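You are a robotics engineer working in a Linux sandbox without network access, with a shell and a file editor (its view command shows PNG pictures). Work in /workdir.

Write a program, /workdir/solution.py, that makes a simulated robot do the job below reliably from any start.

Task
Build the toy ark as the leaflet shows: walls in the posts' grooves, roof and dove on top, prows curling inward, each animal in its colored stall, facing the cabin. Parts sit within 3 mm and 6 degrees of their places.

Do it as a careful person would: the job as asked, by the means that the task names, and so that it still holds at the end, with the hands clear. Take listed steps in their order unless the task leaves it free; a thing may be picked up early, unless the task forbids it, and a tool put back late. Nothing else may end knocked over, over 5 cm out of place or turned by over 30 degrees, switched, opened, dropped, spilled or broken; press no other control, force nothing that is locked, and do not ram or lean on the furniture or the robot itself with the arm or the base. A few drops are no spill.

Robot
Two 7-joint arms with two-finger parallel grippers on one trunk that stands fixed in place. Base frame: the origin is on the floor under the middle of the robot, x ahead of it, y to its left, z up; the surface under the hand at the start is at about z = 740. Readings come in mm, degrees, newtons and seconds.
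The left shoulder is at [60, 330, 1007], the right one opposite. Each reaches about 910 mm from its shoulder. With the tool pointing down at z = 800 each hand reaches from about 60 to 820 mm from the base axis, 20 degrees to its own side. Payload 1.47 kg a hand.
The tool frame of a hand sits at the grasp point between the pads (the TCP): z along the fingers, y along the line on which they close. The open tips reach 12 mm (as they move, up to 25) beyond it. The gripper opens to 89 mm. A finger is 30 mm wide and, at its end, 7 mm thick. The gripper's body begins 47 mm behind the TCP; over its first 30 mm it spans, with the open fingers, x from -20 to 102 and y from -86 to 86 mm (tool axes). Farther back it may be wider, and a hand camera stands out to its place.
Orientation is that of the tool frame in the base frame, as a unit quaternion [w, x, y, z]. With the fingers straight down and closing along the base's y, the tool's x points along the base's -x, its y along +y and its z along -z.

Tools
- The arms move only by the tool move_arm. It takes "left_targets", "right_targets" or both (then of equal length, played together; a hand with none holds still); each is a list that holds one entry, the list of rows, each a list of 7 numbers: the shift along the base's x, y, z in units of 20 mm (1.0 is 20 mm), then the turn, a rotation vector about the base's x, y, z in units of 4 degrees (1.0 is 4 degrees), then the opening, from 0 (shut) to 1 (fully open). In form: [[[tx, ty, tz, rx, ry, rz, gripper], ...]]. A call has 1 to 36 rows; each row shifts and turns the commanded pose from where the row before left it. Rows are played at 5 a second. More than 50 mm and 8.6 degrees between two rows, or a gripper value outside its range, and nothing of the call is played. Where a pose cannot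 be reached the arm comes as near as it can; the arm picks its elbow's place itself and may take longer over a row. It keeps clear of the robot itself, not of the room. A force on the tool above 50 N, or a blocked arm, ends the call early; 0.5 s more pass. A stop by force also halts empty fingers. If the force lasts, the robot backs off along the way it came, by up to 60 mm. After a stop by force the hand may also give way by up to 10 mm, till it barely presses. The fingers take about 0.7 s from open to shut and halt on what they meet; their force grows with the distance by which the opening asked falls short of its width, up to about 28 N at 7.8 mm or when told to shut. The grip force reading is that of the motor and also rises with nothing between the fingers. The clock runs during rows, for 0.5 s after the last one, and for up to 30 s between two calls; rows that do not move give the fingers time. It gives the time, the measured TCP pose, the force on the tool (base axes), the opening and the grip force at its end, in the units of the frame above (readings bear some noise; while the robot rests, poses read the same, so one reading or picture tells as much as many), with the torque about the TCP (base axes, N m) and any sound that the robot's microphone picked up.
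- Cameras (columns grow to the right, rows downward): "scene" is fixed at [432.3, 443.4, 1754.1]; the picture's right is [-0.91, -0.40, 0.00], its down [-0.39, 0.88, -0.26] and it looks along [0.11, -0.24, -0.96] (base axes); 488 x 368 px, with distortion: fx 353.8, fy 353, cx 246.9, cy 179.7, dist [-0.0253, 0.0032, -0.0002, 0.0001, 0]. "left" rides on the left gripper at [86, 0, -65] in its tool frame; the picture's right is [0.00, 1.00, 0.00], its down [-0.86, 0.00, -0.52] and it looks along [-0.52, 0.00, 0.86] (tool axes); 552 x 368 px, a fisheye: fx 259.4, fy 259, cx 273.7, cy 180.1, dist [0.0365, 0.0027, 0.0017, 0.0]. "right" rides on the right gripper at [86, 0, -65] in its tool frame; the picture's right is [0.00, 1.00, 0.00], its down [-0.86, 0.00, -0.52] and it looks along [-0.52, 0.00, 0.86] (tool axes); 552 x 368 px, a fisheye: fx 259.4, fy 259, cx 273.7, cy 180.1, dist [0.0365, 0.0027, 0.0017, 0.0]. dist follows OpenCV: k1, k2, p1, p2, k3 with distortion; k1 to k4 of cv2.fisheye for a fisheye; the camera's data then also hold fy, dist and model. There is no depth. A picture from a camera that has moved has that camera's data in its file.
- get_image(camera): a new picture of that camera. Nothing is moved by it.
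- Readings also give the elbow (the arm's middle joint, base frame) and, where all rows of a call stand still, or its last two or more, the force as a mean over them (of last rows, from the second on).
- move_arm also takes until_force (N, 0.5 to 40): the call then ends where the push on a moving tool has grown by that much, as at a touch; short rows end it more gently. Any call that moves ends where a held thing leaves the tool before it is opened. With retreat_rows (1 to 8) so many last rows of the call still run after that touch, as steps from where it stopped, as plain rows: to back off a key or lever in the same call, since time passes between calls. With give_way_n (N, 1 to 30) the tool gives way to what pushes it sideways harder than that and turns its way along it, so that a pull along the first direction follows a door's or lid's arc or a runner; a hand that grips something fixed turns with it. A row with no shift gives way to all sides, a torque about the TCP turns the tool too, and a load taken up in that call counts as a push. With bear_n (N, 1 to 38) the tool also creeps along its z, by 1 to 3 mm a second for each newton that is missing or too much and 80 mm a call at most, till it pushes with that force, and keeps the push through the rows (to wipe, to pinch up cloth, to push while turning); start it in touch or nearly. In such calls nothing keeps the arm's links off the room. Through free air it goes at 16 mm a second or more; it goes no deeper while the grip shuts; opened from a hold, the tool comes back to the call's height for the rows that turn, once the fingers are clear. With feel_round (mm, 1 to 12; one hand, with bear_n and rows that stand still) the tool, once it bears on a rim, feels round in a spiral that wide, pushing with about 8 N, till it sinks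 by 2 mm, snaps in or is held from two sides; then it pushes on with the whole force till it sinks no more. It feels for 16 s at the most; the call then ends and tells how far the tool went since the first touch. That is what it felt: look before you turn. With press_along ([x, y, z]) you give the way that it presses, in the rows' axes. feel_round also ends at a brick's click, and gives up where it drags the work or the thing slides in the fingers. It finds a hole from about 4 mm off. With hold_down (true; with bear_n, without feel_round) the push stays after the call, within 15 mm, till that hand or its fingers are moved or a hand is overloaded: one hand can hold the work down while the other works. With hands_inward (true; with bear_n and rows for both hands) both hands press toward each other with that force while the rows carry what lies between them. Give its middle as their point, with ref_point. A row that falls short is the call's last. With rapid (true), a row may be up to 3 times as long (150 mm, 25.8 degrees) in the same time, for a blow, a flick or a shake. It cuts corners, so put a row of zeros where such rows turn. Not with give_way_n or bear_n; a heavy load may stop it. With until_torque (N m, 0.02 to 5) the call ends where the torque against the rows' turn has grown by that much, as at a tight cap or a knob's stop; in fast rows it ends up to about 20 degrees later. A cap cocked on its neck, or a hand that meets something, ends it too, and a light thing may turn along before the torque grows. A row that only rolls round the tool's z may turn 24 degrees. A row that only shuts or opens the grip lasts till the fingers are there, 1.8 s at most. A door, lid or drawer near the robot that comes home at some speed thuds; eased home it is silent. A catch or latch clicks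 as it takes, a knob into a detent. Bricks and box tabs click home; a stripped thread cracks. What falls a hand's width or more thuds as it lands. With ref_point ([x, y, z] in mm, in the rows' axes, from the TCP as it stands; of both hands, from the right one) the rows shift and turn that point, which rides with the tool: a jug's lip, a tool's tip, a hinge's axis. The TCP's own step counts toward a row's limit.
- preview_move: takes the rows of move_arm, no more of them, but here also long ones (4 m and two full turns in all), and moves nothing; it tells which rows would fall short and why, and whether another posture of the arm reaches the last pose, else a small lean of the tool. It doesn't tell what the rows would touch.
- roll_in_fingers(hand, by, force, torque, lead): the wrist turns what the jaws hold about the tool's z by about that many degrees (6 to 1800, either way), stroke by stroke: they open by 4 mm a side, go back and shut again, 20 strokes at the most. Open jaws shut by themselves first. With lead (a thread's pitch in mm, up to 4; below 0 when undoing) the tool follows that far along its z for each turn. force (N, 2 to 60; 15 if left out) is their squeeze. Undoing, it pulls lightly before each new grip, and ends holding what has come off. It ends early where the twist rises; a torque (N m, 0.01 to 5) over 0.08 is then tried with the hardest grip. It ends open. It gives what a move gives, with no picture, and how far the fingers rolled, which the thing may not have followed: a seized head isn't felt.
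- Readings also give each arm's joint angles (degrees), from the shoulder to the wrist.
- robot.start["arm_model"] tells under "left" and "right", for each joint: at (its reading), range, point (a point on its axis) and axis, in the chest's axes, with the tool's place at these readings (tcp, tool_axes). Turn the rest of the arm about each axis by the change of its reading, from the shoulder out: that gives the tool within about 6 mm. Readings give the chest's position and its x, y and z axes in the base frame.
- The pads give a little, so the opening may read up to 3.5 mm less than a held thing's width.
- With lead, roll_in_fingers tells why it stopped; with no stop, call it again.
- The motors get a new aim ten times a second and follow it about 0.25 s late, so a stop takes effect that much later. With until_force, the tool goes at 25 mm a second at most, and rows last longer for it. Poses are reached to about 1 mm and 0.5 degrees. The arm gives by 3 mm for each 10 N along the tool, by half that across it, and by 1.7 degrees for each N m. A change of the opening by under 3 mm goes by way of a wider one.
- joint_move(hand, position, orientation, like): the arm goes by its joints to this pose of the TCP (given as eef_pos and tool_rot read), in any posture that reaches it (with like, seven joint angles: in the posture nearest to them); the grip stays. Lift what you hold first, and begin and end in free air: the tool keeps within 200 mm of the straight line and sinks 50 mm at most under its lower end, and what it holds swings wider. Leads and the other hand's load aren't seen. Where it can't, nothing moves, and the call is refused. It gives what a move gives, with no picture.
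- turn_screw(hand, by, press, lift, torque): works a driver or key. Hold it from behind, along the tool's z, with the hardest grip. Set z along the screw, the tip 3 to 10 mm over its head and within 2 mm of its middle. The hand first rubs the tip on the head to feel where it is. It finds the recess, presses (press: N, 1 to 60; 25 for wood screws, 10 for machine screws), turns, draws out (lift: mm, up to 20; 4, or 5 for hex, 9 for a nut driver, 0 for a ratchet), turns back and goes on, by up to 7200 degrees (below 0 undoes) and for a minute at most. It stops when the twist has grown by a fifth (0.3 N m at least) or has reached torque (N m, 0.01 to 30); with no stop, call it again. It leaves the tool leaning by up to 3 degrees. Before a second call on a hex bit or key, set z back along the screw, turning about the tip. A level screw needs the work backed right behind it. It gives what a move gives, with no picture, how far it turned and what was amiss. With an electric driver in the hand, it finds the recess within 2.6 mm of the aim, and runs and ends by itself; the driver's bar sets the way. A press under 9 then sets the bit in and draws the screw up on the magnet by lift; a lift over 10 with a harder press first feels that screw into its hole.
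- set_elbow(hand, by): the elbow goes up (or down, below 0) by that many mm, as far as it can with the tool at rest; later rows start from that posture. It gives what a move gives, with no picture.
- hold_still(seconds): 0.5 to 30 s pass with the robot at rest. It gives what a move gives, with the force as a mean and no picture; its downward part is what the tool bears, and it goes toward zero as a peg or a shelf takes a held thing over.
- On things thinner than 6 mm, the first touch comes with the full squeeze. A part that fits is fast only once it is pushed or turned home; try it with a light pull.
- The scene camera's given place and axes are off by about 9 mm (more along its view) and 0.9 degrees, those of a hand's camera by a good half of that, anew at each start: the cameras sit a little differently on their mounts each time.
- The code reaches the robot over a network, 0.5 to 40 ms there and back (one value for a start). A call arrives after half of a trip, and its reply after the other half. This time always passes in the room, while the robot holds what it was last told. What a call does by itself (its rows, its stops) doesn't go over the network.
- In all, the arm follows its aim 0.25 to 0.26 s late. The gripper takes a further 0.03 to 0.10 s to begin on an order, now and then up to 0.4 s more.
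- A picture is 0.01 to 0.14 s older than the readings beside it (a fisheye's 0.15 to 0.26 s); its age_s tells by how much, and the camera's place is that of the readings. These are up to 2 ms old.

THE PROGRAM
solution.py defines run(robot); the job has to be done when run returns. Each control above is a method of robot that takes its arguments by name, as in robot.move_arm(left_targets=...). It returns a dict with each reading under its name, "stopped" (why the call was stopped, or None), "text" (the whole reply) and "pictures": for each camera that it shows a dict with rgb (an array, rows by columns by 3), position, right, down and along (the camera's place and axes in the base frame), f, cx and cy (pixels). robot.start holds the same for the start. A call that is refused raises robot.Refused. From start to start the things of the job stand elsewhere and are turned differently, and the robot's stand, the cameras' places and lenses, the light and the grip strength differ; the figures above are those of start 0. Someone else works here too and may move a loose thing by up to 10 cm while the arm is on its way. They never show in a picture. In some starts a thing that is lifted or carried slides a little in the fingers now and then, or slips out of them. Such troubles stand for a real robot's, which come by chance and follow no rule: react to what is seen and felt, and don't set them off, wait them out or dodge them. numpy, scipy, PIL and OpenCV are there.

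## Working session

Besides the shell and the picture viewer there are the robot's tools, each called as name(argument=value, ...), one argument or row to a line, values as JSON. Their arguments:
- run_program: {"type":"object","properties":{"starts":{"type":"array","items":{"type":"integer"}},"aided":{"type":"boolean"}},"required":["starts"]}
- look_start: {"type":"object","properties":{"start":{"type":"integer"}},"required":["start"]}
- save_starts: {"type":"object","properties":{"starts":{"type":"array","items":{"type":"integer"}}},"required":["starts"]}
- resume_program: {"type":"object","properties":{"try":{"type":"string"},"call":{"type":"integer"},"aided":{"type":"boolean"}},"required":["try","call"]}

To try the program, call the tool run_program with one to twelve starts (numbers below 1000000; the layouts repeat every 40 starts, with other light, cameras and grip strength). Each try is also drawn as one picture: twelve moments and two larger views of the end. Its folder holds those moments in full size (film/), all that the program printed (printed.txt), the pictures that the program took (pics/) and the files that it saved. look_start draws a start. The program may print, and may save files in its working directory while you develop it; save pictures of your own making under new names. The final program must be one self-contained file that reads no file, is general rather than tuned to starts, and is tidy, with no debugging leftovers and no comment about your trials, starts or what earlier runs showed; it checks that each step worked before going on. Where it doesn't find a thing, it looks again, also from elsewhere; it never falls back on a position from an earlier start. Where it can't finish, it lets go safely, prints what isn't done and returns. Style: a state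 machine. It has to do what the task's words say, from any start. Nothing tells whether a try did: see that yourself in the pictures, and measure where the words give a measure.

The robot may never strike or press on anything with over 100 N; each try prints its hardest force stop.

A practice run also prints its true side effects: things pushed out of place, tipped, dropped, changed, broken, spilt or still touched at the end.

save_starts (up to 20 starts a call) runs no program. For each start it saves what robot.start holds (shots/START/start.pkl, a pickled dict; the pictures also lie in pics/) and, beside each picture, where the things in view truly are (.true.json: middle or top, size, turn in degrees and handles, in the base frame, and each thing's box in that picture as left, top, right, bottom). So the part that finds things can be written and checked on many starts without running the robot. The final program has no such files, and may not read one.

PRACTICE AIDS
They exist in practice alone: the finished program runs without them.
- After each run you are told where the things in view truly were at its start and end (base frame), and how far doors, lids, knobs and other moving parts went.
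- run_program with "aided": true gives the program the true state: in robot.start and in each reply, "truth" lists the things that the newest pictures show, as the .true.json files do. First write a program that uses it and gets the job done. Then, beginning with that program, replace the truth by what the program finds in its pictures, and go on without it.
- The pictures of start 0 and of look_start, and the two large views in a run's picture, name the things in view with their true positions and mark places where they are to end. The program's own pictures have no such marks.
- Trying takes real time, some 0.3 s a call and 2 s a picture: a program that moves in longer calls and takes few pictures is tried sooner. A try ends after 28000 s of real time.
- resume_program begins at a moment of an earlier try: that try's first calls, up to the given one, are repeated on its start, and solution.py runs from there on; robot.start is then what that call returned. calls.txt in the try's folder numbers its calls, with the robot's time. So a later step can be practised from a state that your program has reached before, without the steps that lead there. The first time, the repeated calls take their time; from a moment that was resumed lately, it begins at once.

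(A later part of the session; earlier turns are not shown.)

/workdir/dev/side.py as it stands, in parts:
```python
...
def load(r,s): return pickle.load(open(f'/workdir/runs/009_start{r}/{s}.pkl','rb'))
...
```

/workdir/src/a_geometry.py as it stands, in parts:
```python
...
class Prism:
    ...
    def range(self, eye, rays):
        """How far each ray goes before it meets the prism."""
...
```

```bash
cd /workdir; cat src/d_scene.py src/e_arm.py; cat dev/h.py; cat /tmp/t8.py
```

```text
# ------------------------------------------------------------------ what stands where

STOCK = {"post": 4, "door wall": 1, "window wall": 1, "end wall": 2, "elephant": 2, "giraffe": 2, "lion": 2,
         "sheep": 2, "prow": 2, "roof": 1, "dove": 1}
WALLS = ("door wall", "window wall", "end wall")
ON_LEVEL = (4, 4, 0.01, 0.01, 0.01, 6)
IN_SLOT = (1, 1, 0.2, 2, 2, 1)
CONVINCING = 1.0


class Scene:
    def __init__(self):
        self.hull, self.leaflet, self.rack, self.holder = map(Thing, ("hull", "leaflet", "full rack", "holder"))
        self.parts = [Thing(name) for name, count in STOCK.items() for _ in range(count)]
        self.things = [self.hull, self.leaflet, self.rack, self.holder] + self.parts
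        self.table = 740.0
        self.tabletop = np.ones(Layer.SHAPE, bool)

    def known(self, *but):
        return [thing for thing in self.things if thing.pose is not None and thing not in but]

    def missing(self, things=None):
        return [thing for thing in things or self.things if thing.pose is None]

    def slots(self, name):
        """Where the rack or the holder can take such a part."""
        if name in WALLS and self.rack.pose is not None:
            return [self.rack.pose @ shift(0, y, SLOT_FLOOR) for y, long in RACK_SLOTS
                    if long > 2 * MODELS[name].bounds[1, 0]]
        if name in ("prow", "dove") and self.holder.pose is not None:
            return [self.holder.pose @ flat(x, 0, SLOT_FLOOR, yaw) for x, wide in HOLDER_SLOTS
                    for yaw in (0, 90, 180, 270) if (wide > 12) == (name == "prow")]
        return []

    def clashes(self, trial):
        """Whether the trial would share its room with a known thing."""
        points = carry(trial.pose, trial.model.cloud[::3])
        return any((other.model.distance(carry(inverse(other.pose), points), 1) < -1).mean() > 0.3 or
                   length(other.middle - trial.middle) < 12 for other in self.known()
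                   if length(other.middle - trial.middle) < other.model.radius + trial.model.radius)

    def judge(self, name, pose, views, others, spread, turns=None):
        """Fit a pose, and those turned from it that look alike, to the edges; gives the best merit and thing."""
        rated = []
        for yaw in turns or MODELS[name].turns:
            middle = MODELS[name].middle
            trial = Thing(name, pose @ flat(*middle, yaw) @ shift(-middle))
            share, _ = refine(trial, views, others, spread)
            rated.append((share + likeness(trial, views, others)[0], trial))
            if rated[0][0] < CONVINCING - 0.45:
                break
            pose = trial.pose if not yaw else pose
        return max(rated, key=lambda pair: pair[0])

    def adopt(self, rated, least):
        """Give the best of the rated poses to the things that are missing; says whether any was taken."""
        before = len(self.missing())
        for merit, trial in sorted(rated, key=lambda pair: -pair[0]):
            wanted = [thing for thing in self.missing() if thing.name == trial.name]
            if merit > least and wanted and not self.clashes(trial):
                wanted[0].pose, wanted[0].merit = trial.pose, merit
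        return len(self.missing()) < before

    def candidates(self, things, views, floor, height, fallen, allowed):
        """Rated poses of the missing ones among the things, from blobs of their paint at a height above the floor."""
        names, rated = [thing.name for thing in self.missing(things)], []
        layer = Layer(views, floor + height, self.known()) if names else None
        for name in sorted(set(names)):
            model = MODELS[name]
            for seed in layer.peaks(model.paint, model.radius, allowed)[:names.count(name) + 3]:
                near = best_views(views, seed, model.radius, self.known(), 5)
                rests = model.rests[1:] if fallen else model.rests[:1]
                found = guesses(model, rests, seed - Z * height, near) if near else []
                rated += [self.judge(name, pose, near, self.known(), ON_LEVEL, (0,) if fallen and name != "post" else None)
                          for score, pose in found if score > 0.2 and not self.clashes(Thing(name, pose))]
        return rated

    def search(self, things, views, height, least=CONVINCING):
        """Look for things that stand on the table."""
        while self.adopt(self.candidates(things, views, self.table, height, False, self.tabletop), least):
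            pass

    def search_slots(self, views):
        """Look for missing parts in the rack and the holder."""
        rated = []
        for name in sorted({part.name for part in self.missing(self.parts)}):
            for pose in self.slots(name):
                near = best_views(views, carry(pose, MODELS[name].middle), 20, self.known(), 6)
                if near and not self.clashes(Thing(name, pose)):
                    rated.append(self.judge(name, pose, near, self.known(), IN_SLOT, (0,)))
        self.adopt(rated, CONVINCING - 0.15)

    def search_parts(self, views, allowed=True):
        """Look for the missing parts in the slots, standing on the table and lying on it."""
        self.search_slots(views)
        allowed, standing = allowed & self.tabletop, [part for part in self.parts if part.name not in WALLS]
        while self.missing(self.parts):
            rated = self.candidates(standing, views, self.table, 28, False, allowed)
            if not self.adopt(rated, CONVINCING + 0.2):
                if not self.adopt(rated + self.candidates(self.parts, views, self.table, 8, True, allowed), CONVINCING):
                    break

    def search_fixtures(self, views):
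        """With the hull found: the table's extent, the leaflet behind the hull, the rack and the holder."""
        bare = cv2.morphologyEx((Layer(views, self.table, []).evidence(TABLE) > 0.45).astype("u1"),
                                cv2.MORPH_OPEN, np.ones((5, 5)))
        if bare.any():
            self.tabletop = cv2.fillConvexPoly(bare * 0, cv2.convexHull(cv2.findNonZero(bare)), 1) > 0
        if self.leaflet.pose is None:
            model, start = self.leaflet.model, shift(self.hull.pose[:2, 3], self.table)
            steps = itertools.product(range(60, 300, 20), range(-240, 241, 40), (-12, 0, 12))
            poses = moved(start, start[:3, 3], list(steps))
            near = best_views(views, start[:3, 3] + 160 * X, 150, [], 6)
            score, pose = climb(model, poses[support(model, poses, near).argmax()], near, 22, 6, 8)
            if score > 0.3:
                self.leaflet.pose, self.leaflet.merit = pose, score
        self.search([self.rack], views, 45, 0.7)
        self.search([self.holder], views, 20, 0.7)
        if self.rack.pose is not None:
            self.rack.model = MODELS["rack"]

# ------------------------------------------------------------------ the arms

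CRUISE = 1000.0
LONGEST_STRETCH = 640.0


def down(yaw, lean=0.0, towards=0.0):
    """Fingers down with the camera at yaw + 180 degrees, then leant so that they point towards a heading."""
    return turn(carry(turn(Z, towards), -Y), lean) @ turn(Z, yaw) @ turn(Y, 180)


class Setback(Exception):
    """A step did not go as planned; the text says what was seen or felt."""


class Arm:
    def __init__(self, robot, side):
        self.robot, self.side, self.sign = robot, side, 1 if side == "left" else -1
        model, chest = robot.start["arm_model"][side], np.array(robot.start["chest position"])
        self.home, self.ranges = np.array(model["at"]), np.array(model["range"])
        self.points, self.axes = model["point"] + chest, unit(np.array(model["axis"]))
        self.home_tool = shift(model["tcp"] + chest)
        self.home_tool[:3, :3] = Rotation.from_matrix(np.transpose(model["tool_axes"])).as_matrix()
        self.shoulder = self.points[1]
        self.parking = shift(330, 520 * self.sign, 1080) @ down(180)
        self.camera = Camera()
        self.note(robot.start)
        self.aim, self.opening = self.tool, self.width

    def note(self, reply):
        self.tool = shift(reply[self.side + "_eef_pos"])
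        self.tool[:3, :3] = Rotation.from_quat(np.roll(reply[self.side + "_tool_rot"], -1)).as_matrix()
        self.width = reply[self.side + "_gripper_width"]
        self.force = np.array(reply[self.side + "_force"])
        self.stopped = reply.get("stopped")

    def chain(self, joints):
        """For rows of joint angles: the tool's poses, and each joint's point and axis."""
        poses, points, axes = np.tile(np.eye(4), (len(joints), 1, 1)), [], []
        for point, axis, angles in zip(self.points, self.axes, (joints - self.home).T):
            points.append(poses[:, :3, :3] @ point + poses[:, :3, 3])
            axes.append(poses[:, :3, :3] @ axis)
            poses[:, :3, :3] = poses[:, :3, :3] @ Rotation.from_rotvec(np.outer(angles, axis), True).as_matrix()
            poses[:, :3, 3] = points[-1] - poses[:, :3, :3] @ point
        return poses @ self.home_tool, np.stack(points, 1), np.stack(axes, 1)

    def posture(self, poses):
        """Elbow-up joint angles for the poses, and the reach to spare in mm (below zero: out of reach)."""
        poses = np.array(poses).reshape(-1, 4, 4)
        joints = np.tile([0.0, 20, 0, 90, 0, 70, 0], (len(poses), 1))
        joints[:, 0] = self.axes[0, 2] * heading((poses[:, :3, 3] - 247 * poses[:, :3, 2] - self.shoulder).T)
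        free = [0, 1, 3, 4, 5, 6]
        for step in range(14):
            tools, points, axes = self.chain(joints)
            swing = Rotation.from_matrix(poses[:, :3, :3] @ tools[:, :3, :3].transpose(0, 2, 1)).as_rotvec()
            if not step:
                joints[:, 6] = np.sign((swing * axes[:, 6]).sum(1)) * np.degrees(length(swing))
                continue
            error = np.c_[(poses[:, :3, 3] - tools[:, :3, 3]) / 300, swing]
            rates = np.concatenate([np.cross(axes, tools[:, None, :3, 3] - points) / 300, axes], 2)[:, free]
            change = np.linalg.solve(rates @ rates.transpose(0, 2, 1) + 3e-4 * np.eye(6), rates @ error[..., None])[..., 0]
            joints[:, free] += np.degrees(change) / np.maximum(1, np.abs(change).max(1) / 0.4)[:, None]
        joints[:, 6] = (joints[:, 6] + 180) % 360 - 180
        legal = ((joints > self.ranges[:, 0] + 8) & (joints < self.ranges[:, 1] - 8)).all(1) & (joints[:, 5] > 12)
        spare = LONGEST_STRETCH - length(points[:, 4] - self.shoulder)
        return joints, np.where(legal & (length(error) < 0.003), spare, -100)

    def rows(self, goal, step=40.0):
        """Rows that take the commanded pose straight to the goal."""
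        way, swing = goal[:3, 3] - self.aim[:3, 3], twist(self.aim, goal)
        count = int(max(1, np.ceil(length(way) / step), np.ceil(length(swing) / 8)))
        return [np.r_[way / 20 / count, swing / 4 / count, self.opening / FULL_OPENING].tolist()] * count

    def play(self, rows, **options):
        self.note(self.robot.move_arm(**{self.side + "_targets": [rows]}, **options))

    def glide(self, goal, step=40.0, touch=None):
        """Go straight to the goal; with touch, stop at a push of that many newtons and say so."""
        start, rows = self.aim, self.rows(goal, step)
        self.aim = goal
        for first in range(0, len(rows), 36):
            self.play(rows[first:first + 36], **({"until_force": touch} if touch else {}))
            if self.stopped:
                way = unit(goal[:3, 3] - start[:3, 3])
                self.aim = shift(way * (way @ (self.tool - goal)[:3, 3])) @ goal
                if not touch:
                    self.aim = self.tool
                    raise Setback(f"the {self.side} arm was {self.stopped}")
                return True
        return False

    def jump(self, goal):
        joints, _ = self.posture(goal)
        orientation = np.roll(Rotation.from_matrix(goal[:3, :3]).as_quat(), 1)
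        self.note(self.robot.joint_move(hand=self.side, position=goal[:3, 3].tolist(),
                                        orientation=orientation.tolist(), like=joints[0].tolist()))
        self.aim = self.tool if self.stopped else goal
        if self.stopped:
            raise Setback(f"the {self.side} arm was {self.stopped}")

    def within_reach(self, pose):
        """The pose, drawn in towards the shoulder if it has to be."""
        inwards = unit((self.shoulder - pose[:3, 3]) * [1, 1, 0])
        poses = [shift(inwards * distance) @ pose for distance in range(0, 200, 8)]
        return poses[np.argmax(self.posture(poses)[1] > 0)]

    def aloft(self, pose):
        return self.within_reach(shift(0, 0, max(0, CRUISE - pose[2, 3])) @ pose)

    def travel(self, goal):
        """Rise to cruising height, cross over and come down to the goal."""
        if self.aim[2, 3] < CRUISE - 5:
            self.glide(self.aloft(self.aim))
        self.jump(self.aloft(goal))
        if goal[2, 3] < CRUISE:
            self.glide(goal)

    def park(self):
        if length(self.aim[:3, 3] - self.parking[:3, 3]) > 5:
            self.travel(self.parking)

    def grip(self, opening):
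        self.opening = float(np.clip(opening, 0, FULL_OPENING))
        self.play(self.rows(self.aim))

    def look(self):
        self.note(self.robot.hold_still(seconds=0.5))
        picture = self.robot.get_image(camera=self.side)["pictures"][self.side]
        return View(picture, self.tool, self.width, self.camera)
import sys,pickle,time,json,glob,os
import numpy as np
np.set_printoptions(precision=2, suppress=True, linewidth=170)
for f in sorted(glob.glob('/workdir/src/*.py')): exec(compile(open(f).read(),f,'exec'))
class Cam(Camera):
    def __init__(s,c=None): s.mount=NOMINAL_MOUNT@nudge(np.array(c if c is not None else [0.]*6))
CAL={35:{'left':[-4.22,-1.88,-0.59,-0.05,0.17,0.68],'right':[-3.77,-6.02,-3.12,-0.25,0.21,0.01]},26:{'left':[1.56,-0.22,-12.15,0.21,0.44,0.06],'right':[2.02,0.88,14.48,-0.25,-0.23,-0.17]}}
def TT(p,R):
    T=shift(p); T[:3,:3]=R; return T
def loadviews(run,cams=None):
    V=[]
    for side in('left','right'):
        fn=f'/workdir/runs/{run}/{side}.pkl'
        if not os.path.exists(fn): continue
        cam=cams[side] if cams else Cam()
        for e in pickle.load(open(fn,'rb')):
            v=View(e['pic'],TT(e['p'],e['R']),e['w'],cam); v.tag=e['tag']; v.side=side; v.e=e; V.append(v)
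    return V
def save(fn,rgb): cv2.imwrite(fn,np.ascontiguousarray(rgb[...,::-1]))
def hcat(ims):
    h=max(i.shape[0] for i in ims); return np.hstack([np.pad(i,((0,h-i.shape[0]),(0,3),(0,0))) for i in ims])
def tile(ims,cols):
    rows=[hcat(ims[i:i+cols]) for i in range(0,len(ims),cols)]; w=max(r.shape[1] for r in rows)
    return np.vstack([np.pad(r,((0,3),(0,w-r.shape[1]),(0,0))) for r in rows])
def overlay(v,things,s=2,crop=None,size=None,gam=.8,others=None):
    x0,y0,x1,y1=0,0,*v.size
    if crop is not None:
        uv=v.project(carry(crop.pose,crop.model.cloud)); c=(uv.min(0)+uv.max(0))/2; r=(uv.max(0)-uv.min(0)).max()/2+8
        x0,y0=np.maximum(c-r,0).astype(int); x1,y1=np.minimum(c+r,v.size).astype(int)
        if x1-x0<5 or y1-y0<5: return np.zeros((10,10,3),'u1')
        s=size/(2*r)
    im=cv2.resize((255*(v.rgb[y0:y1,x0:x1]/255.)**gam).astype('u1'),None,fx=s,fy=s,interpolation=cv2.INTER_CUBIC)
    for t in things:
        if t.pose is None: continue
        P=carry(t.pose,t.model.edges[:,0]); ok=v.shows(P,[x for x in (others or things) if x.pose is not None],.6)
        for u in (v.project(P[ok])+.5-[x0,y0])*s-.5: cv2.circle(im,tuple((u*16).astype(int)),10 if s<3 else 18,(255,0,255),-1,cv2.LINE_AA,4)
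    return im
def mountvec(c):
    D=inverse(NOMINAL_MOUNT)@c.mount; return np.r_[D[:3,3],Rotation.from_matrix(D[:3,:3]).as_rotvec(degrees=True)]
NAMES={'ark hull':'hull','grooved post':'post','ark roof':'roof','curled prow':'prow'}
def truth_thing(t):
    n=NAMES.get(t['name'],t['name'].replace('wooden ',''))
    if n not in MODELS: return None
    th=Thing(n); m=th.model.middle
    th.pose=flat(*t['centre'],t['yaw'])@shift(-m)
    if t['tilt']<3: th.pose[2,3]=t['foot_top_z'][0]
    th.tilt=t['tilt']; return th
def truth_of(start): return [x for x in map(truth_thing,json.load(open(f'/workdir/shots/{start%40}/pics/000_scene.true.json'))['things']) if x]
def desc(t):
    T=t.pose; return f"{t.name} {T[:3,3]} yaw {heading(T[:3,0]):.1f} up {T[:3,2]}"
def runcams(st):
    c,H=pickle.load(open('/workdir/dev/cal.pkl','rb'))[st]; return {k:Cam(v) for k,v in c.items()},H
def rays_of(v,uv):
    m=(np.asarray(uv,float)-v.centre)/v.focal; d=length(m)+1e-9; t=d.copy()
    for _ in range(8): t=d/np.polyval(v.lens,t*t)
    return np.c_[m*(np.sin(t)/d)[:,None],np.cos(t)]@v.pose[:3,:3].T
RUNS={35:['006_start35','010_start35'],26:['006_start26','010_start26'],**{s:[f'012_start{s}'] for s in (0,1,3,7,11,22,30,32)}}

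def learn(V):
    P=np.array([(x,y,740.) for x in range(470,800,6) for y in range(-330,330,6)])
    for c in {id(v.camera):v.camera for v in V}.values():
        c.learn_colours(np.vstack([v.colours(v.project(P[v.shows(P,[])&(length(P-v.eye)<450)])[None])[0] for v in V if v.camera is c and v.tag in('survey','hull')]))
COLS=np.array([(150,220,150),(220,180,120),(120,60,30),(250,240,200),(255,0,0),(255,140,0),(230,230,0),(120,120,170),(255,255,255),(0,130,0),(0,80,255)])
def labels(v):
    E=v.camera.evidence[:,v.codes].astype('f4'); return (COLS[E.argmax(0)]*E.max(0).clip(0,1)[...,None]).astype('u1')

def fit_shape(build,p0,cases,spread,pspread,spans=(6,4,3,2,1.5,1.5,1.5),noise=.4):
    """cases: list of (thing, views, others); build(p)->Model"""
    p=np.array(p0,float); n=len(p); drift=np.zeros(n+6*len(cases)); sp=np.r_[spread,np.tile(pspread,len(cases))]
    for span in spans:
        M=build(p); D=[]
        for k in range(n):
            for eps in (1e-3,-1e-3,1e-4):
                q=p.copy(); q[k]+=eps; M2=build(q)
                if M2.edges.shape==M.edges.shape: break
            D.append((M2.edges[:,0]-M.edges[:,0])/eps if M2.edges.shape==M.edges.shape else 0*M.edges[:,0])
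        D=np.array(D); J=[];O=[];tot=0
        for c,(t,views,others) in enumerate(cases):
            t.model=M
            for v in views:
                m,idx,cnt=match_edges(v,t,others,span); tot+=cnt
                j=np.zeros((len(m),len(drift)))
                j[:,:n]=np.einsum('kij,ij->ik',D[:,idx]@t.pose[:3,:3].T,m[:,3:6])*m[:,7:]
                j[:,n+6*c:n+6*c+6]=levers(m,shift(t.pose[:3,3])); J.append(j); O.append(m[:,6]*m[:,7])
        J=np.vstack(J);O=np.concatenate(O)
        step,I=solve(J,O,sp,drift,noise*span); drift+=step; p+=step[:n]
        for c,(t,_,_) in enumerate(cases):
            f=shift(t.pose[:3,3]); t.pose=f@nudge(step[n+6*c:n+6*c+6])@inverse(f)@t.pose
    M=build(p)
    for t,_,_ in cases: t.model=M
    return p,np.sqrt(np.diag(np.linalg.inv(I)))[:n],(np.abs(O-J@step)<.7).sum()/tot
def rectify(v,o,a,b,ra,rb,res=.2,step=10,gam=.8):
    A,B=np.meshgrid(np.arange(ra[0],ra[1],res),np.arange(rb[1],rb[0],-res))
    im=v.colours(v.project(np.asarray(o,float)+A[...,None]*a+B[...,None]*b)).clip(0,255); im=(255*(im/255.)**gam).astype('u1')
    for x in range(int(np.ceil(ra[0]/step))*step,int(ra[1]),step):
        c=int((x-ra[0])/res); im[::4,c]=(0,255,255); cv2.putText(im,str(x),(c+1,10),0,.33,(255,0,255),1)
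    for y in range(int(np.ceil(rb[0]/step))*step,int(rb[1]),step):
        c=min(int((rb[1]-y)/res),len(im)-1); im[c,::4]=(0,255,255); cv2.putText(im,str(y),(1,c-1),0,.33,(255,0,255),1)
    return im
class FakeRobot:
    def __init__(s,st): s.start=pickle.load(open(f'/workdir/shots/{st%40}/start.pkl','rb'))
def load_scene(st):
    th,c=pickle.load(open(f'/workdir/dev/scene{st}.pkl','rb')); cams={k:Cam(v) for k,v in c.items()}
    V=sum([loadviews(r,cams) for r in RUNS[st]],[]); learn(V); S=Scene()
    for n,p in th: [t for t in S.missing() if t.name==n][0].pose=p
    S.rack.model=MODELS['rack']; S.table=S.hull.pose[2,3]
    if os.path.exists(f'/workdir/dev/top{st}.pkl'): S.tabletop=pickle.load(open(f'/workdir/dev/top{st}.pkl','rb'))
    return S,V
exec(open('/workdir/dev/h.py').read())
out={}
for st in map(int,sys.argv[1:]):
    cams={'left':Cam(),'right':Cam()}; V=sum([loadviews(r,cams) for r in RUNS[st]],[]); t=time.process_time(); learn(V); S=Scene(); tt=[]
    def tick(): tt.append(time.process_time()-t)
    far=[v for v in V if v.tag=='survey'] or V
    S.search([S.hull],far,DECK,least=.6); tick()
    if S.hull.pose is None: print(st,'no hull'); continue
    calibrate(S.hull,far,[],(10,7,4)); sh=calibrate(S.hull,V,[],(10,8,6,4,2.5,1.5,1.5)); S.table=S.hull.pose[2,3]; tick()
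    S.search_fixtures(V); tick()
    S.search_parts(V); tick()
    msg=[]
    for T in truth_of(st):
        c=[x for x in S.known() if x.name==T.name]
        if not c: continue
        x=min(c,key=lambda x:length(x.middle-T.middle)); e=length((x.middle-T.middle)[:2]); a=(heading(x.pose[:3,0])-heading(T.pose[:3,0])+180)%360-180
        if T.name in WALLS+('roof',): a=(a+90)%180-90
        if e>1.3 or abs(a)>2: msg.append(f'{T.name} {e:.1f} {a:.0f}')
    print(st,'%.2f'%sh,np.round(tt,0),'missing',[x.name for x in S.missing()],msg,'\n  ',' '.join(f'{x.name[:3]}{x.merit:.2f}' for x in S.known()),flush=True)
    pickle.dump(([(x.name,x.pose) for x in S.known()],{k:mountvec(c) for k,c in cams.items()}),open(f'/workdir/dev/scene{st}.pkl','wb'))
    pickle.dump(S.tabletop,open(f'/workdir/dev/top{st}.pkl','wb'))
save('/workdir/view/a.png',tile([overlay(V[i],S.known(),1.6) for i in (0,2,10,15)],2))
```

```bash
cd /workdir; cat solution.py; ls runs; ls tools view | head -80
```

```text
import numpy as np, cv2, os, sys, time, pickle
from scipy.spatial.transform import Rotation as Rot
np.set_printoptions(precision=2, suppress=True, linewidth=160)
CAM_P=np.array([86.,0,-65]); 
CAM_R=np.array([[0,1,0],[-0.8558,0,-0.5174],[-0.5174,0,0.8558]]).T
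def q2R(q): return Rot.from_quat([q[1],q[2],q[3],q[0]]).as_matrix()
def down(yaw):
    return Rot.from_euler('z',yaw,degrees=True).as_matrix()@np.diag([-1.,1,-1])
class Arm:
    def __init__(s,robot,side):
        s.r=robot; s.side=side; s.g=1.0; s.take(robot.start); s.cp=s.p.copy(); s.cR=s.R.copy()
    def take(s,o):
        s.o=o; s.p=np.array(o[s.side+'_eef_pos'],float); s.R=q2R(o[s.side+'_tool_rot'])
    def rows(s,p,R,g=None,step=40,rstep=8):
        g=s.g if g is None else g
        d=np.array(p,float)-s.cp; w=Rot.from_matrix(R@s.cR.T).as_rotvec(degrees=True)
        n=int(max(1,np.ceil(np.linalg.norm(d)/step),np.ceil(np.linalg.norm(w)/rstep)))
        return [[*map(float,d/n/20),*map(float,w/n/4),float(g)] for _ in range(n)]
    def go(s,p,R,g=None,step=40,rstep=8,**kw):
        rows=s.rows(p,R,g,step,rstep)
        if g is not None: s.g=g
        for i in range(0,len(rows),36):
            o=s.r.move_arm(**{s.side+'_targets':[rows[i:i+36]]},**kw)
        s.cp=np.array(p,float); s.cR=R; s.take(o)
        0 and print(s.side,'go',np.array(p),'err',s.p-s.cp,Rot.from_matrix(s.R@R.T).as_rotvec(degrees=True),o['stopped'],'t',o['clock'],o[s.side+'_joint angles'])
        return o
    def cam_to(s,c,target,up):
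        z=np.array(target,float)-c; z/=np.linalg.norm(z)
        x=np.cross(z,up); x/=np.linalg.norm(x); y=np.cross(z,x)
        R=np.column_stack([x,y,z])@CAM_R.T
        return s.go(np.array(c,float)-R@CAM_P,R)
    def pic(s):
        return s.r.get_image(camera=s.side)
def rotm(a,t):
    K=np.array([[0,-a[2],a[1]],[a[2],0,-a[0]],[-a[1],a[0],0]])
    return np.eye(3)+np.sin(t)*K+(1-np.cos(t))*K@K
class Kin:
    def __init__(s,start,side):
        m=start['arm_model'][side]; c=np.array(start['chest position'])
        s.q0=np.array(m['at']); s.P=np.array(m['point'])+c; s.A=np.array(m['axis']); s.A/=np.linalg.norm(s.A,axis=1)[:,None]
        s.tcp=np.array(m['tcp'])+c; s.R0=np.array(m['tool_axes']).T; s.lim=np.array(m['range'])
    def fk(s,q):
        R=np.eye(3); t=np.zeros(3); P=[];A=[]
        for i in range(7):
            P.append(R@s.P[i]+t); A.append(R@s.A[i])
            r=rotm(s.A[i],np.radians(q[i]-s.q0[i])); t=t+R@(s.P[i]-r@s.P[i]); R=R@r
        return R@s.tcp+t,R@s.R0,np.array(P),np.array(A)
    def ik(s,p,R,q,w=np.ones(7),it=100):
        q=np.array(q,float)
        for _ in range(it):
            x,Rx,P,A=s.fk(q)
            e=np.r_[(p-x)/300,Rot.from_matrix(R@Rx.T).as_rotvec()]
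            if np.linalg.norm(e)<1e-5: break
            J=np.vstack([np.cross(A,x-P).T/300,A.T])*w
            d=w*(J.T@np.linalg.solve(J@J.T+1e-4*np.eye(6),e)); d*=min(1,0.3/np.abs(d).max())
            q=np.clip(q+np.degrees(d),s.lim[:,0],s.lim[:,1])
        return q,np.linalg.norm(e)*300
def R2q(R):
    q=Rot.from_matrix(R).as_quat(); return [float(q[3]),float(q[0]),float(q[1]),float(q[2])]
def tilted(yaw,az,tilt):
    a=np.radians(az); ax=np.array([np.sin(a),-np.cos(a),0])
    return rotm(ax,np.radians(tilt))@down(yaw)
class Arm2(Arm):
    def __init__(s,robot,side):
        super().__init__(robot,side); s.k=Kin(robot.start,side); s.sg=1 if side=='left' else -1; s.log=[]
    def solve(s,p,R):
        best=None
        az=np.degrees(np.arctan2(p[1]-330*s.sg,p[0]-60))
        for q7 in (-120,0,120):
            q,e=s.k.ik(np.array(p,float),R,[-s.sg*az,20,0,90,0,70,q7],w=np.array([1,1,0.2,1,1,1,1]))
            c=e*100+abs(q[6])/100+abs(q[4])/50
            if best is None or c<best[0]: best=(c,q,e)
        return best[1],best[2]
    def jump(s,p,R):
        q,e=s.solve(p,R)
        if e>0.5: print('no ik',p,e); return None
        try: o=s.r.joint_move(hand=s.side,position=list(map(float,p)),orientation=R2q(R),like=list(map(float,q)))
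        except s.r.Refused as x: print('refused',x); return None
        s.take(o); s.cp=np.array(p,float); s.cR=R
        0 and print(s.side,'jump',s.cp,'err',s.p-s.cp,o['stopped'],o['clock'],q,o[s.side+'_joint angles'])
        return o
    def snap(s,tag):
        o=s.r.hold_still(seconds=0.5); p0=s.p; s.take(o)
        pic=s.r.get_image(camera=s.side)['pictures'][s.side]
        0 and print('  snap',tag,'settle',s.p-p0,'cam in tool',s.R.T@(pic['position']-s.p),s.R.T@pic['along'])
        s.log.append(dict(tag=tag,p=s.p,R=s.R,pic=pic,w=o[s.side+'_gripper_width'],q=o[s.side+'_joint angles']))
        pickle.dump(s.log,open(s.side+'.pkl','wb'))
def Rz(a): return Rot.from_euler('z',a,degrees=True).as_matrix()
TILT=20
def run(robot):
    A={s:Arm2(robot,s) for s in ('left','right')}; L,R=A['left'],A['right']
    f=open('log.txt','w',buffering=1)
    def log(*a): print(*a,file=f)
    def park(a): a.jump([330,a.sg*520,1080],down(180))
    def still(a,g,n=1,**k):
        o=robot.move_arm(**{a.side+'_targets':[[[0,0,0,0,0,0,g]]*n]},**k); a.g=g; a.take(o); return o
    def truth(n): return [(t['centre'],t['yaw'],t['tilt']) for t in robot.get_image(camera='scene')['truth'] if n in t['name']]
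    park(R)
    H=np.array([683.82,37.59,793.66]); hy=84.41
    a=L
    TT=rotm(np.array([0,1.,0]),np.radians(TILT)); Rg=down(65.2+90)@TT; p=np.array([464.17,281.94,740+86+0.])
    a.jump(p+[0,0,70],Rg); still(a,.4); a.go(p,Rg,step=15); still(a,0); log('w',a.o['left_gripper_width'],a.p-p,Rot.from_matrix(a.R@Rg.T).as_rotvec(degrees=True))
    # in-hand: foot in tool frame
    foot=a.R.T@(np.array([464.17,281.94,740])-a.p); foot[1]=0; up=a.R.T@[0,0,1.]; up[1]=0
    a.snap('held'); a.go(p+[0,0,140],Rg)
    S=H+Rz(hy)@[55,36,0]; Rs=down(hy+90)
    Rs=Rs@rotm(np.array([0,1.,0]),np.arctan2(up[0],-up[2])); log('up',Rs@up,Rs[:,2])
    top=S-Rs@foot
    a.jump(top+[0,0,70],Rs); a.go(top+[0,0,12],Rs,step=20); a.snap('over')
    def err(): return a.p+a.R@foot-S
    def st(tag,o): log(tag,err(),'rot',Rot.from_matrix(a.R@Rs.T).as_rotvec(degrees=True),'F',o['left_force'],'t',o['clock'],(o['stopped'] or '')[:16])
    rng=np.random.default_rng(0)
    def wiggle(r,F,n=8):
        t=np.arange(n+1)*2*np.pi/n+rng.uniform(0,6); pts=np.vstack([[0,0],np.c_[np.cos(t),np.sin(t)]*r,[0,0]]); d=np.diff(pts,axis=0)
        o=robot.move_arm(left_targets=[[[x/20,y/20,0,0,0,0,0] for x,y in d.tolist()]],bear_n=F,press_along=[0,0,-1]); a.take(o); return o
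    for n in range(14):
        F=(2,3.5)[n%2]; ang=rng.uniform(0,6.28); off=np.array([np.cos(ang),np.sin(ang)])*(0,0,.7,.7,1.2,1.8,2.4)[n//2]
        log('---',F,off); O=np.array([*off,0.])
        def step(z,gain,**k):
            w=Rot.from_matrix(Rs@a.R.T).as_rotvec()*gain; dR=Rot.from_rotvec(w).as_matrix()
            d=(O-err())*[gain,gain,1]+[0,0,z]-(dR-np.eye(3))@a.R@foot
            return a.go(a.cp+d,dR@a.cR,**k)
        for z,g in ((9,1),(5,.5)): o=step(z,g)
        o=a.go(a.cp+[0,0,-9],a.cR,step=1.5,until_force=2.5); st('touch',o)
        for r in (.8,1.3,1.8,2.4,3):
            if err()[2]<-2.5: break
            st('wig %.1f'%r,wiggle(r,F))
        for k in range(3):
            if not -13<err()[2]<-2.5: break
            st('home',wiggle(.6,5,6))
        if err()[2]<-8: S=S+err()*[1,1,0]
        a.snap('in')
        o=a.go(a.cp+[0,0,16-err()[2]],a.cR,step=5); st('out',o)
002_start1
004_start0
005_start0
005_start1
005_start2
006_start26
006_start35
007_start26
008_start26
009_start26
009_start35
010_start17
010_start26
010_start35
011_start17
012_start0
012_start1
012_start11
012_start22
012_start3
012_start30
012_start32
012_start7
013_start35
014_start26
015_start26
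016_start26
017_start26
018_start26
tools:
layouts.py
mont.py
topdown.py
up.py

view:
a.png
b.png
c.png
td.png
```

View /workdir/start0/pics/000_scene.png

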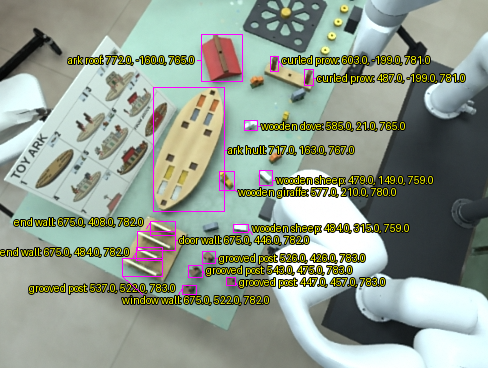

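```bash
cd /workdir; cat tools/layouts.py tools/topdown.py; python - <<'E'
import json,numpy as np
for s in range(40):
    T=json.load(open(f'/workdir/shots/{s}/pics/000_scene.true.json'))['things']
    def f(n): return ' '.join('(%d,%d,%d)'%(t['centre'][0],t['centre'][1],t['yaw']) for t in T if n in t['name'])
    print(s,'H',f('hull'),'R',f('roof'),'W',f('door'),'Pr',f('prow'),'D',f('dove'),'Po',f('post'),'A',f('sheep'),f('giraffe'))
E
```

```text
import json,pickle,numpy as np
for s in range(40):
    th={}
    for c in ['scene','left','right']:
        for t in json.load(open(f'shots/{s}/pics/000_{c}.true.json'))['things']:
            th[(t['name'],tuple(t['centre']))]=t
    d=pickle.load(open(f'shots/{s}/start.pkl','rb'))
    print('==',s,d['left_eef_pos'],d['right_eef_pos'],'scene',d['pictures']['scene']['position'],d['pictures']['scene']['f'],d['pictures']['scene']['rgb'].shape, d['pictures']['left']['f'],d['pictures']['left']['rgb'].shape,d['chest position'])
    by={}
    for k,t in th.items(): by.setdefault(t['name'],[]).append('(%d,%d,%d;%d)'%(*t['centre'],t['yaw']))
    print('  ',' | '.join(n.split()[-1] if 'wall' not in n else n.split()[0] for n in []),end='')
    print(' | '.join((n.split()[-1] if 'wall' not in n else n.split()[0])+''.join(v) for n,v in sorted(by.items())))
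import pickle,numpy as np,cv2,sys
ims=[]
for s in map(int,sys.argv[2:]):
    p=pickle.load(open(f'/workdir/shots/{s}/start.pkl','rb'))['pictures']['scene']
    X,Y=np.meshgrid(np.arange(1020,380,-1.8),np.arange(640,-620,-1.8),indexing='ij')
    P=np.stack([X,Y,np.full_like(X,760)],-1)-p['position']
    x=P@p['right']/(P@p['along']);y=P@p['down']/(P@p['along']);r=x*x+y*y;k=1+p['dist'][0]*r+p['dist'][1]*r*r
    im=cv2.remap(p['rgb'][...,::-1].copy(),(x*k*p['f']+p['cx']).astype('f4'),(y*k*p['fy']+p['cy']).astype('f4'),cv2.INTER_CUBIC)
    cv2.putText(im,str(s),(4,24),0,0.9,(0,255,255),2); ims.append(im)
while len(ims)%3: ims.append(ims[0]*0)
cv2.imwrite(sys.argv[1],np.vstack([np.hstack(ims[i:i+3]) for i in range(0,len(ims),3)]))
0 H (717,163,-86) R (772,-160,130) W (675,446,0) Pr (487,-199,-90) (603,-199,-90) D (585,21,42) Po (526,426,-112) (447,457,28) (537,522,14) (543,475,65) A (484,315,-165) (479,149,159) (577,210,-21)
1 H (681,-45,-78) R (803,-363,-8) W (675,246,0) Pr (487,-399,-90) (603,-399,-90) D (546,-297,-7) Po (440,218,-85) (478,286,2) (480,228,-21) (535,271,84) A (463,172,23) (494,-181,-90) (531,-238,159)
2 H (699,-13,-87) R (735,-331,157) W (675,296,0) Pr (487,-349,-90) (603,-349,-90) D (523,-398,162) Po (482,364,-91) (531,233,14) (569,378,14) (475,323,65) A (567,174,-167) (566,-276,55) (527,284,-107)
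3 H (727,-78,-90) R (765,-381,-79) W (725,246,0) Pr (537,-399,-90) (653,-399,-90) D (638,-337,62) Po (541,204,-92) (482,251,14) (552,321,-16) (565,141,115) A (581,-229,-161) (580,-64,100) (853,-6,112)
4 H (717,-65,-90) R (843,-400,32) W (675,246,0) Pr (487,-399,-90) (603,-399,-90) D (504,-461,98) Po (523,222,-82) (475,242,-4) (541,304,-2) (549,143,103) A (582,-51,-140) (628,-340,9) (453,-83,-94)
5 H (679,11,-90) R (764,-330,42) W (675,296,0) Pr (487,-349,-90) (603,-349,-90) D (521,-287,-17) Po (443,365,-83) (474,253,-4) (558,258,-31) (565,327,61) A (504,66,-60) (457,-136,176) (777,-29,86)
6 H (664,149,-91) R (747,-138,7) W (675,446,0) Pr (487,-199,-90) (603,-199,-90) D (432,51,-54) Po (542,420,-95) (476,471,-18) (531,540,-7) (551,462,92) A (460,284,153) (486,-61,76) (788,50,-48)
7 H (694,-44,-91) R (831,-393,105) W (675,246,0) Pr (487,-399,-90) (603,-399,-90) D (694,-336,66) Po (456,323,-114) (467,238,-13) (548,304,-16) (546,221,81) A (523,-262,9) (478,-64,-178) (603,237,-91)
8 H (717,-4,-91) R (809,-321,-97) W (725,296,0) Pr (537,-349,-90) (653,-349,-90) D (534,-280,-27) Po (530,354,-80) (571,235,16) (619,384,-31) (547,278,106) A (535,88,-59) (530,-186,79) (837,-50,159)
9 H (683,46,-88) R (873,-230,-53) W (675,346,0) Pr (487,-299,-90) (603,-299,-90) D (530,-356,20) Po (575,360,-110) (459,316,-19) (465,403,-6) (495,254,78) A (538,437,-151) (481,-209,74) (543,-226,-102)
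10 H (675,-50,-90) R (812,-353,59) W (675,246,0) Pr (487,-399,-90) (603,-399,-90) D (492,-223,6) Po (462,320,-96) (572,237,-18) (578,317,-20) (471,187,120) A (539,-46,-133) (561,70,64) (515,-120,57)
11 H (727,22,-90) R (927,-332,-33) W (725,296,0) Pr (537,-349,-90) (653,-349,-90) D (587,-159,-140) Po (512,370,-111) (620,312,6) (633,374,0) (580,340,61) A (517,-118,9) (850,-23,-83) (627,-92,82)
12 H (717,140,-89) R (707,-191,-81) W (675,446,0) Pr (487,-199,-90) (603,-199,-90) D (820,-175,-45) Po (447,413,-54) (570,491,-19) (486,518,-7) (529,516,87) A (454,183,-82) (543,-125,93) (594,-50,14)
13 H (675,150,-90) R (750,-226,-1) W (675,446,0) Pr (487,-199,-90) (603,-199,-90) D (522,-91,-31) Po (429,467,-87) (549,336,-16) (510,542,-9) (549,468,60) A (563,391,-15) (467,31,30) (621,-91,-138)
14 H (722,69,-83) R (868,-278,-50) W (725,346,0) Pr (537,-299,-90) (653,-299,-90) D (531,-168,30) Po (542,409,-84) (582,291,14) (632,426,2) (615,353,56) A (535,182,-89) (568,-222,-2) (517,-101,16)
15 H (715,157,-94) R (759,-216,0) W (675,446,0) Pr (487,-199,-90) (603,-199,-90) D (429,81,-87) Po (484,407,-125) (476,468,-9) (536,428,0) (525,507,105) A (573,503,118) (452,-48,1) (498,277,23)
16 H (661,136,-92) R (794,-200,-33) W (675,446,0) Pr (487,-199,-90) (603,-199,-90) D (640,-256,-93) Po (474,550,-89) (430,333,-11) (536,519,-24) (456,404,53) A (449,273,-72) (579,-153,-110) (438,-124,-125)
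17 H (766,-13,-94) R (874,-356,-77) W (725,296,0) Pr (537,-349,-90) (653,-349,-90) D (513,-190,-109) Po (480,313,-78) (515,202,4) (520,365,-14) (587,257,64) A (572,-35,-114) (614,197,-4) (643,287,-120)
18 H (666,55,-86) R (752,-257,-24) W (675,396,0) Pr (487,-249,-90) (603,-249,-90) D (482,-292,-175) Po (533,372,-84) (436,283,5) (461,402,32) (515,416,95) A (587,313,143) (448,120,50) (513,122,112)
19 H (676,-28,-98) R (755,-324,-169) W (675,296,0) Pr (487,-349,-90) (603,-349,-90) D (524,-223,165) Po (453,275,-121) (510,280,-2) (460,383,-32) (576,337,102) A (487,33,98) (445,-210,-128) (602,253,94)
20 H (722,169,-90) R (783,-146,-113) W (725,446,0) Pr (537,-199,-90) (653,-199,-90) D (501,-266,-175) Po (478,546,-90) (628,470,9) (501,482,34) (619,360,118) A (500,360,-9) (536,-131,-166) (534,423,71)
21 H (711,33,-86) R (787,-275,178) W (675,346,0) Pr (487,-299,-90) (603,-299,-90) D (636,-238,-5) Po (481,413,-116) (547,232,11) (525,446,-25) (505,293,115) A (550,114,-77) (524,-368,-178) (542,-52,20)
22 H (743,-29,76) R (881,-385,173) W (725,246,0) Pr (537,-399,-90) (653,-399,-90) D (584,-447,-58) Po (622,239,-102) (491,280,22) (632,304,2) (560,290,91) A (556,142,-124) (515,-104,108) (520,26,84)
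23 H (681,-28,-92) R (750,-406,11) W (675,246,0) Pr (487,-399,-90) (603,-399,-90) D (456,-247,114) Po (466,337,-74) (549,203,8) (576,272,7) (491,283,66) A (450,136,101) (544,-271,141) (448,225,-167)
24 H (716,-37,-87) R (748,-328,-170) W (675,246,0) Pr (487,-399,-90) (603,-399,-90) D (569,-273,-99) Po (508,228,-94) (578,215,-10) (454,319,-21) (572,171,87) A (506,-124,-71) (460,-179,7) (432,125,-90)
25 H (707,-33,-93) R (705,-362,111) W (675,246,0) Pr (487,-399,-90) (603,-399,-90) D (601,-356,105) Po (442,209,-63) (443,275,21) (524,305,-18) (520,266,98) A (529,149,115) (545,-243,-3) (535,-8,-126)
26 H (684,38,84) R (831,-304,-74) W (675,346,0) Pr (487,-299,-90) (603,-299,-90) D (551,-101,-53) Po (578,398,-63) (478,391,-7) (568,444,5) (464,282,65) A (804,315,-145) (476,-367,-57) (540,-43,123)
27 H (688,2,-86) R (762,-305,19) W (675,296,0) Pr (487,-349,-90) (603,-349,-90) D (635,-248,161) Po (572,282,-93) (444,227,7) (439,348,-12) (527,367,61) A (446,4,-68) (433,-216,77) (518,317,15)
28 H (676,-6,89) R (695,-292,90) W (675,346,0) Pr (487,-299,-90) (603,-299,-90) D (473,-366,-147) Po (473,444,-112) (567,325,-27) (538,424,20) (463,288,99) A (547,145,94) (562,-81,167) (476,12,-4)
29 H (690,71,-90) R (794,-250,167) W (675,396,0) Pr (487,-249,-90) (603,-249,-90) D (581,-130,30) Po (438,489,-76) (576,477,-6) (477,405,12) (565,346,80) A (550,269,79) (545,-307,151) (563,400,115)
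30 H (677,98,78) R (743,-226,29) W (675,396,0) Pr (487,-249,-90) (603,-249,-90) D (515,-312,-65) Po (570,399,-90) (440,352,-28) (482,475,35) (563,477,99) A (796,376,-159) (442,291,65) (471,-160,-3)
31 H (716,14,-95) R (735,-341,-166) W (675,296,0) Pr (487,-349,-90) (603,-349,-90) D (569,-379,-114) Po (457,399,-90) (512,267,16) (495,363,23) (525,201,76) A (512,140,112) (852,-209,-165) (582,149,61)
32 H (690,42,-87) R (517,-154,72) W (675,346,0) Pr (487,-299,-90) (603,-299,-90) D (632,-220,113) Po (453,311,-67) (505,251,18) (452,440,27) (538,334,116) A (772,422,145) (559,-347,44) (563,178,-116)
33 H (704,44,-88) R (785,-284,56) W (675,346,0) Pr (487,-299,-90) (603,-299,-90) D (659,-309,52) Po (457,406,-91) (569,316,2) (477,355,40) (479,267,84) A (527,187,-108) (608,-182,1) (520,-39,-9)
34 H (673,45,-90) R (715,-292,-107) W (675,346,0) Pr (487,-299,-90) (603,-299,-90) D (544,-144,-66) Po (487,312,-123) (572,342,35) (564,422,-3) (516,391,97) A (518,84,11) (785,-139,67) (555,-222,117)
35 H (664,-46,-91) R (783,-343,-32) W (675,246,0) Pr (487,-399,-90) (603,-399,-90) D (507,-283,74) Po (492,336,-86) (471,246,26) (544,303,-12) (544,259,81) A (488,157,-12) (442,-411,166) (457,77,-171)
36 H (703,-38,91) R (851,-344,-1) W (675,296,0) Pr (487,-349,-90) (603,-349,-90) D (547,-128,-74) Po (571,255,-79) (436,334,-20) (570,377,-27) (458,260,113) A (481,-16,20) (707,-284,18) (583,158,-96)
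37 H (692,16,-93) R (774,-320,-151) W (675,296,0) Pr (487,-349,-90) (603,-349,-90) D (443,-227,162) Po (481,358,-82) (558,248,18) (542,370,1) (546,295,99) A (520,-108,119) (505,-210,23) (484,93,-131)
38 H (678,44,-90) R (726,-258,127) W (675,346,0) Pr (487,-299,-90) (603,-299,-90) D (606,-343,-165) Po (479,423,-64) (583,278,18) (473,337,-23) (523,237,52) A (532,376,164) (520,90,103) (549,-65,12)
39 H (666,-55,-91) R (811,-342,-168) W (675,246,0) Pr (487,-399,-90) (603,-399,-90) D (447,-382,30) Po (572,234,-97) (506,137,17) (496,197,-5) (471,288,95) A (778,65,136) (620,-342,-177) (793,-23,15)
```

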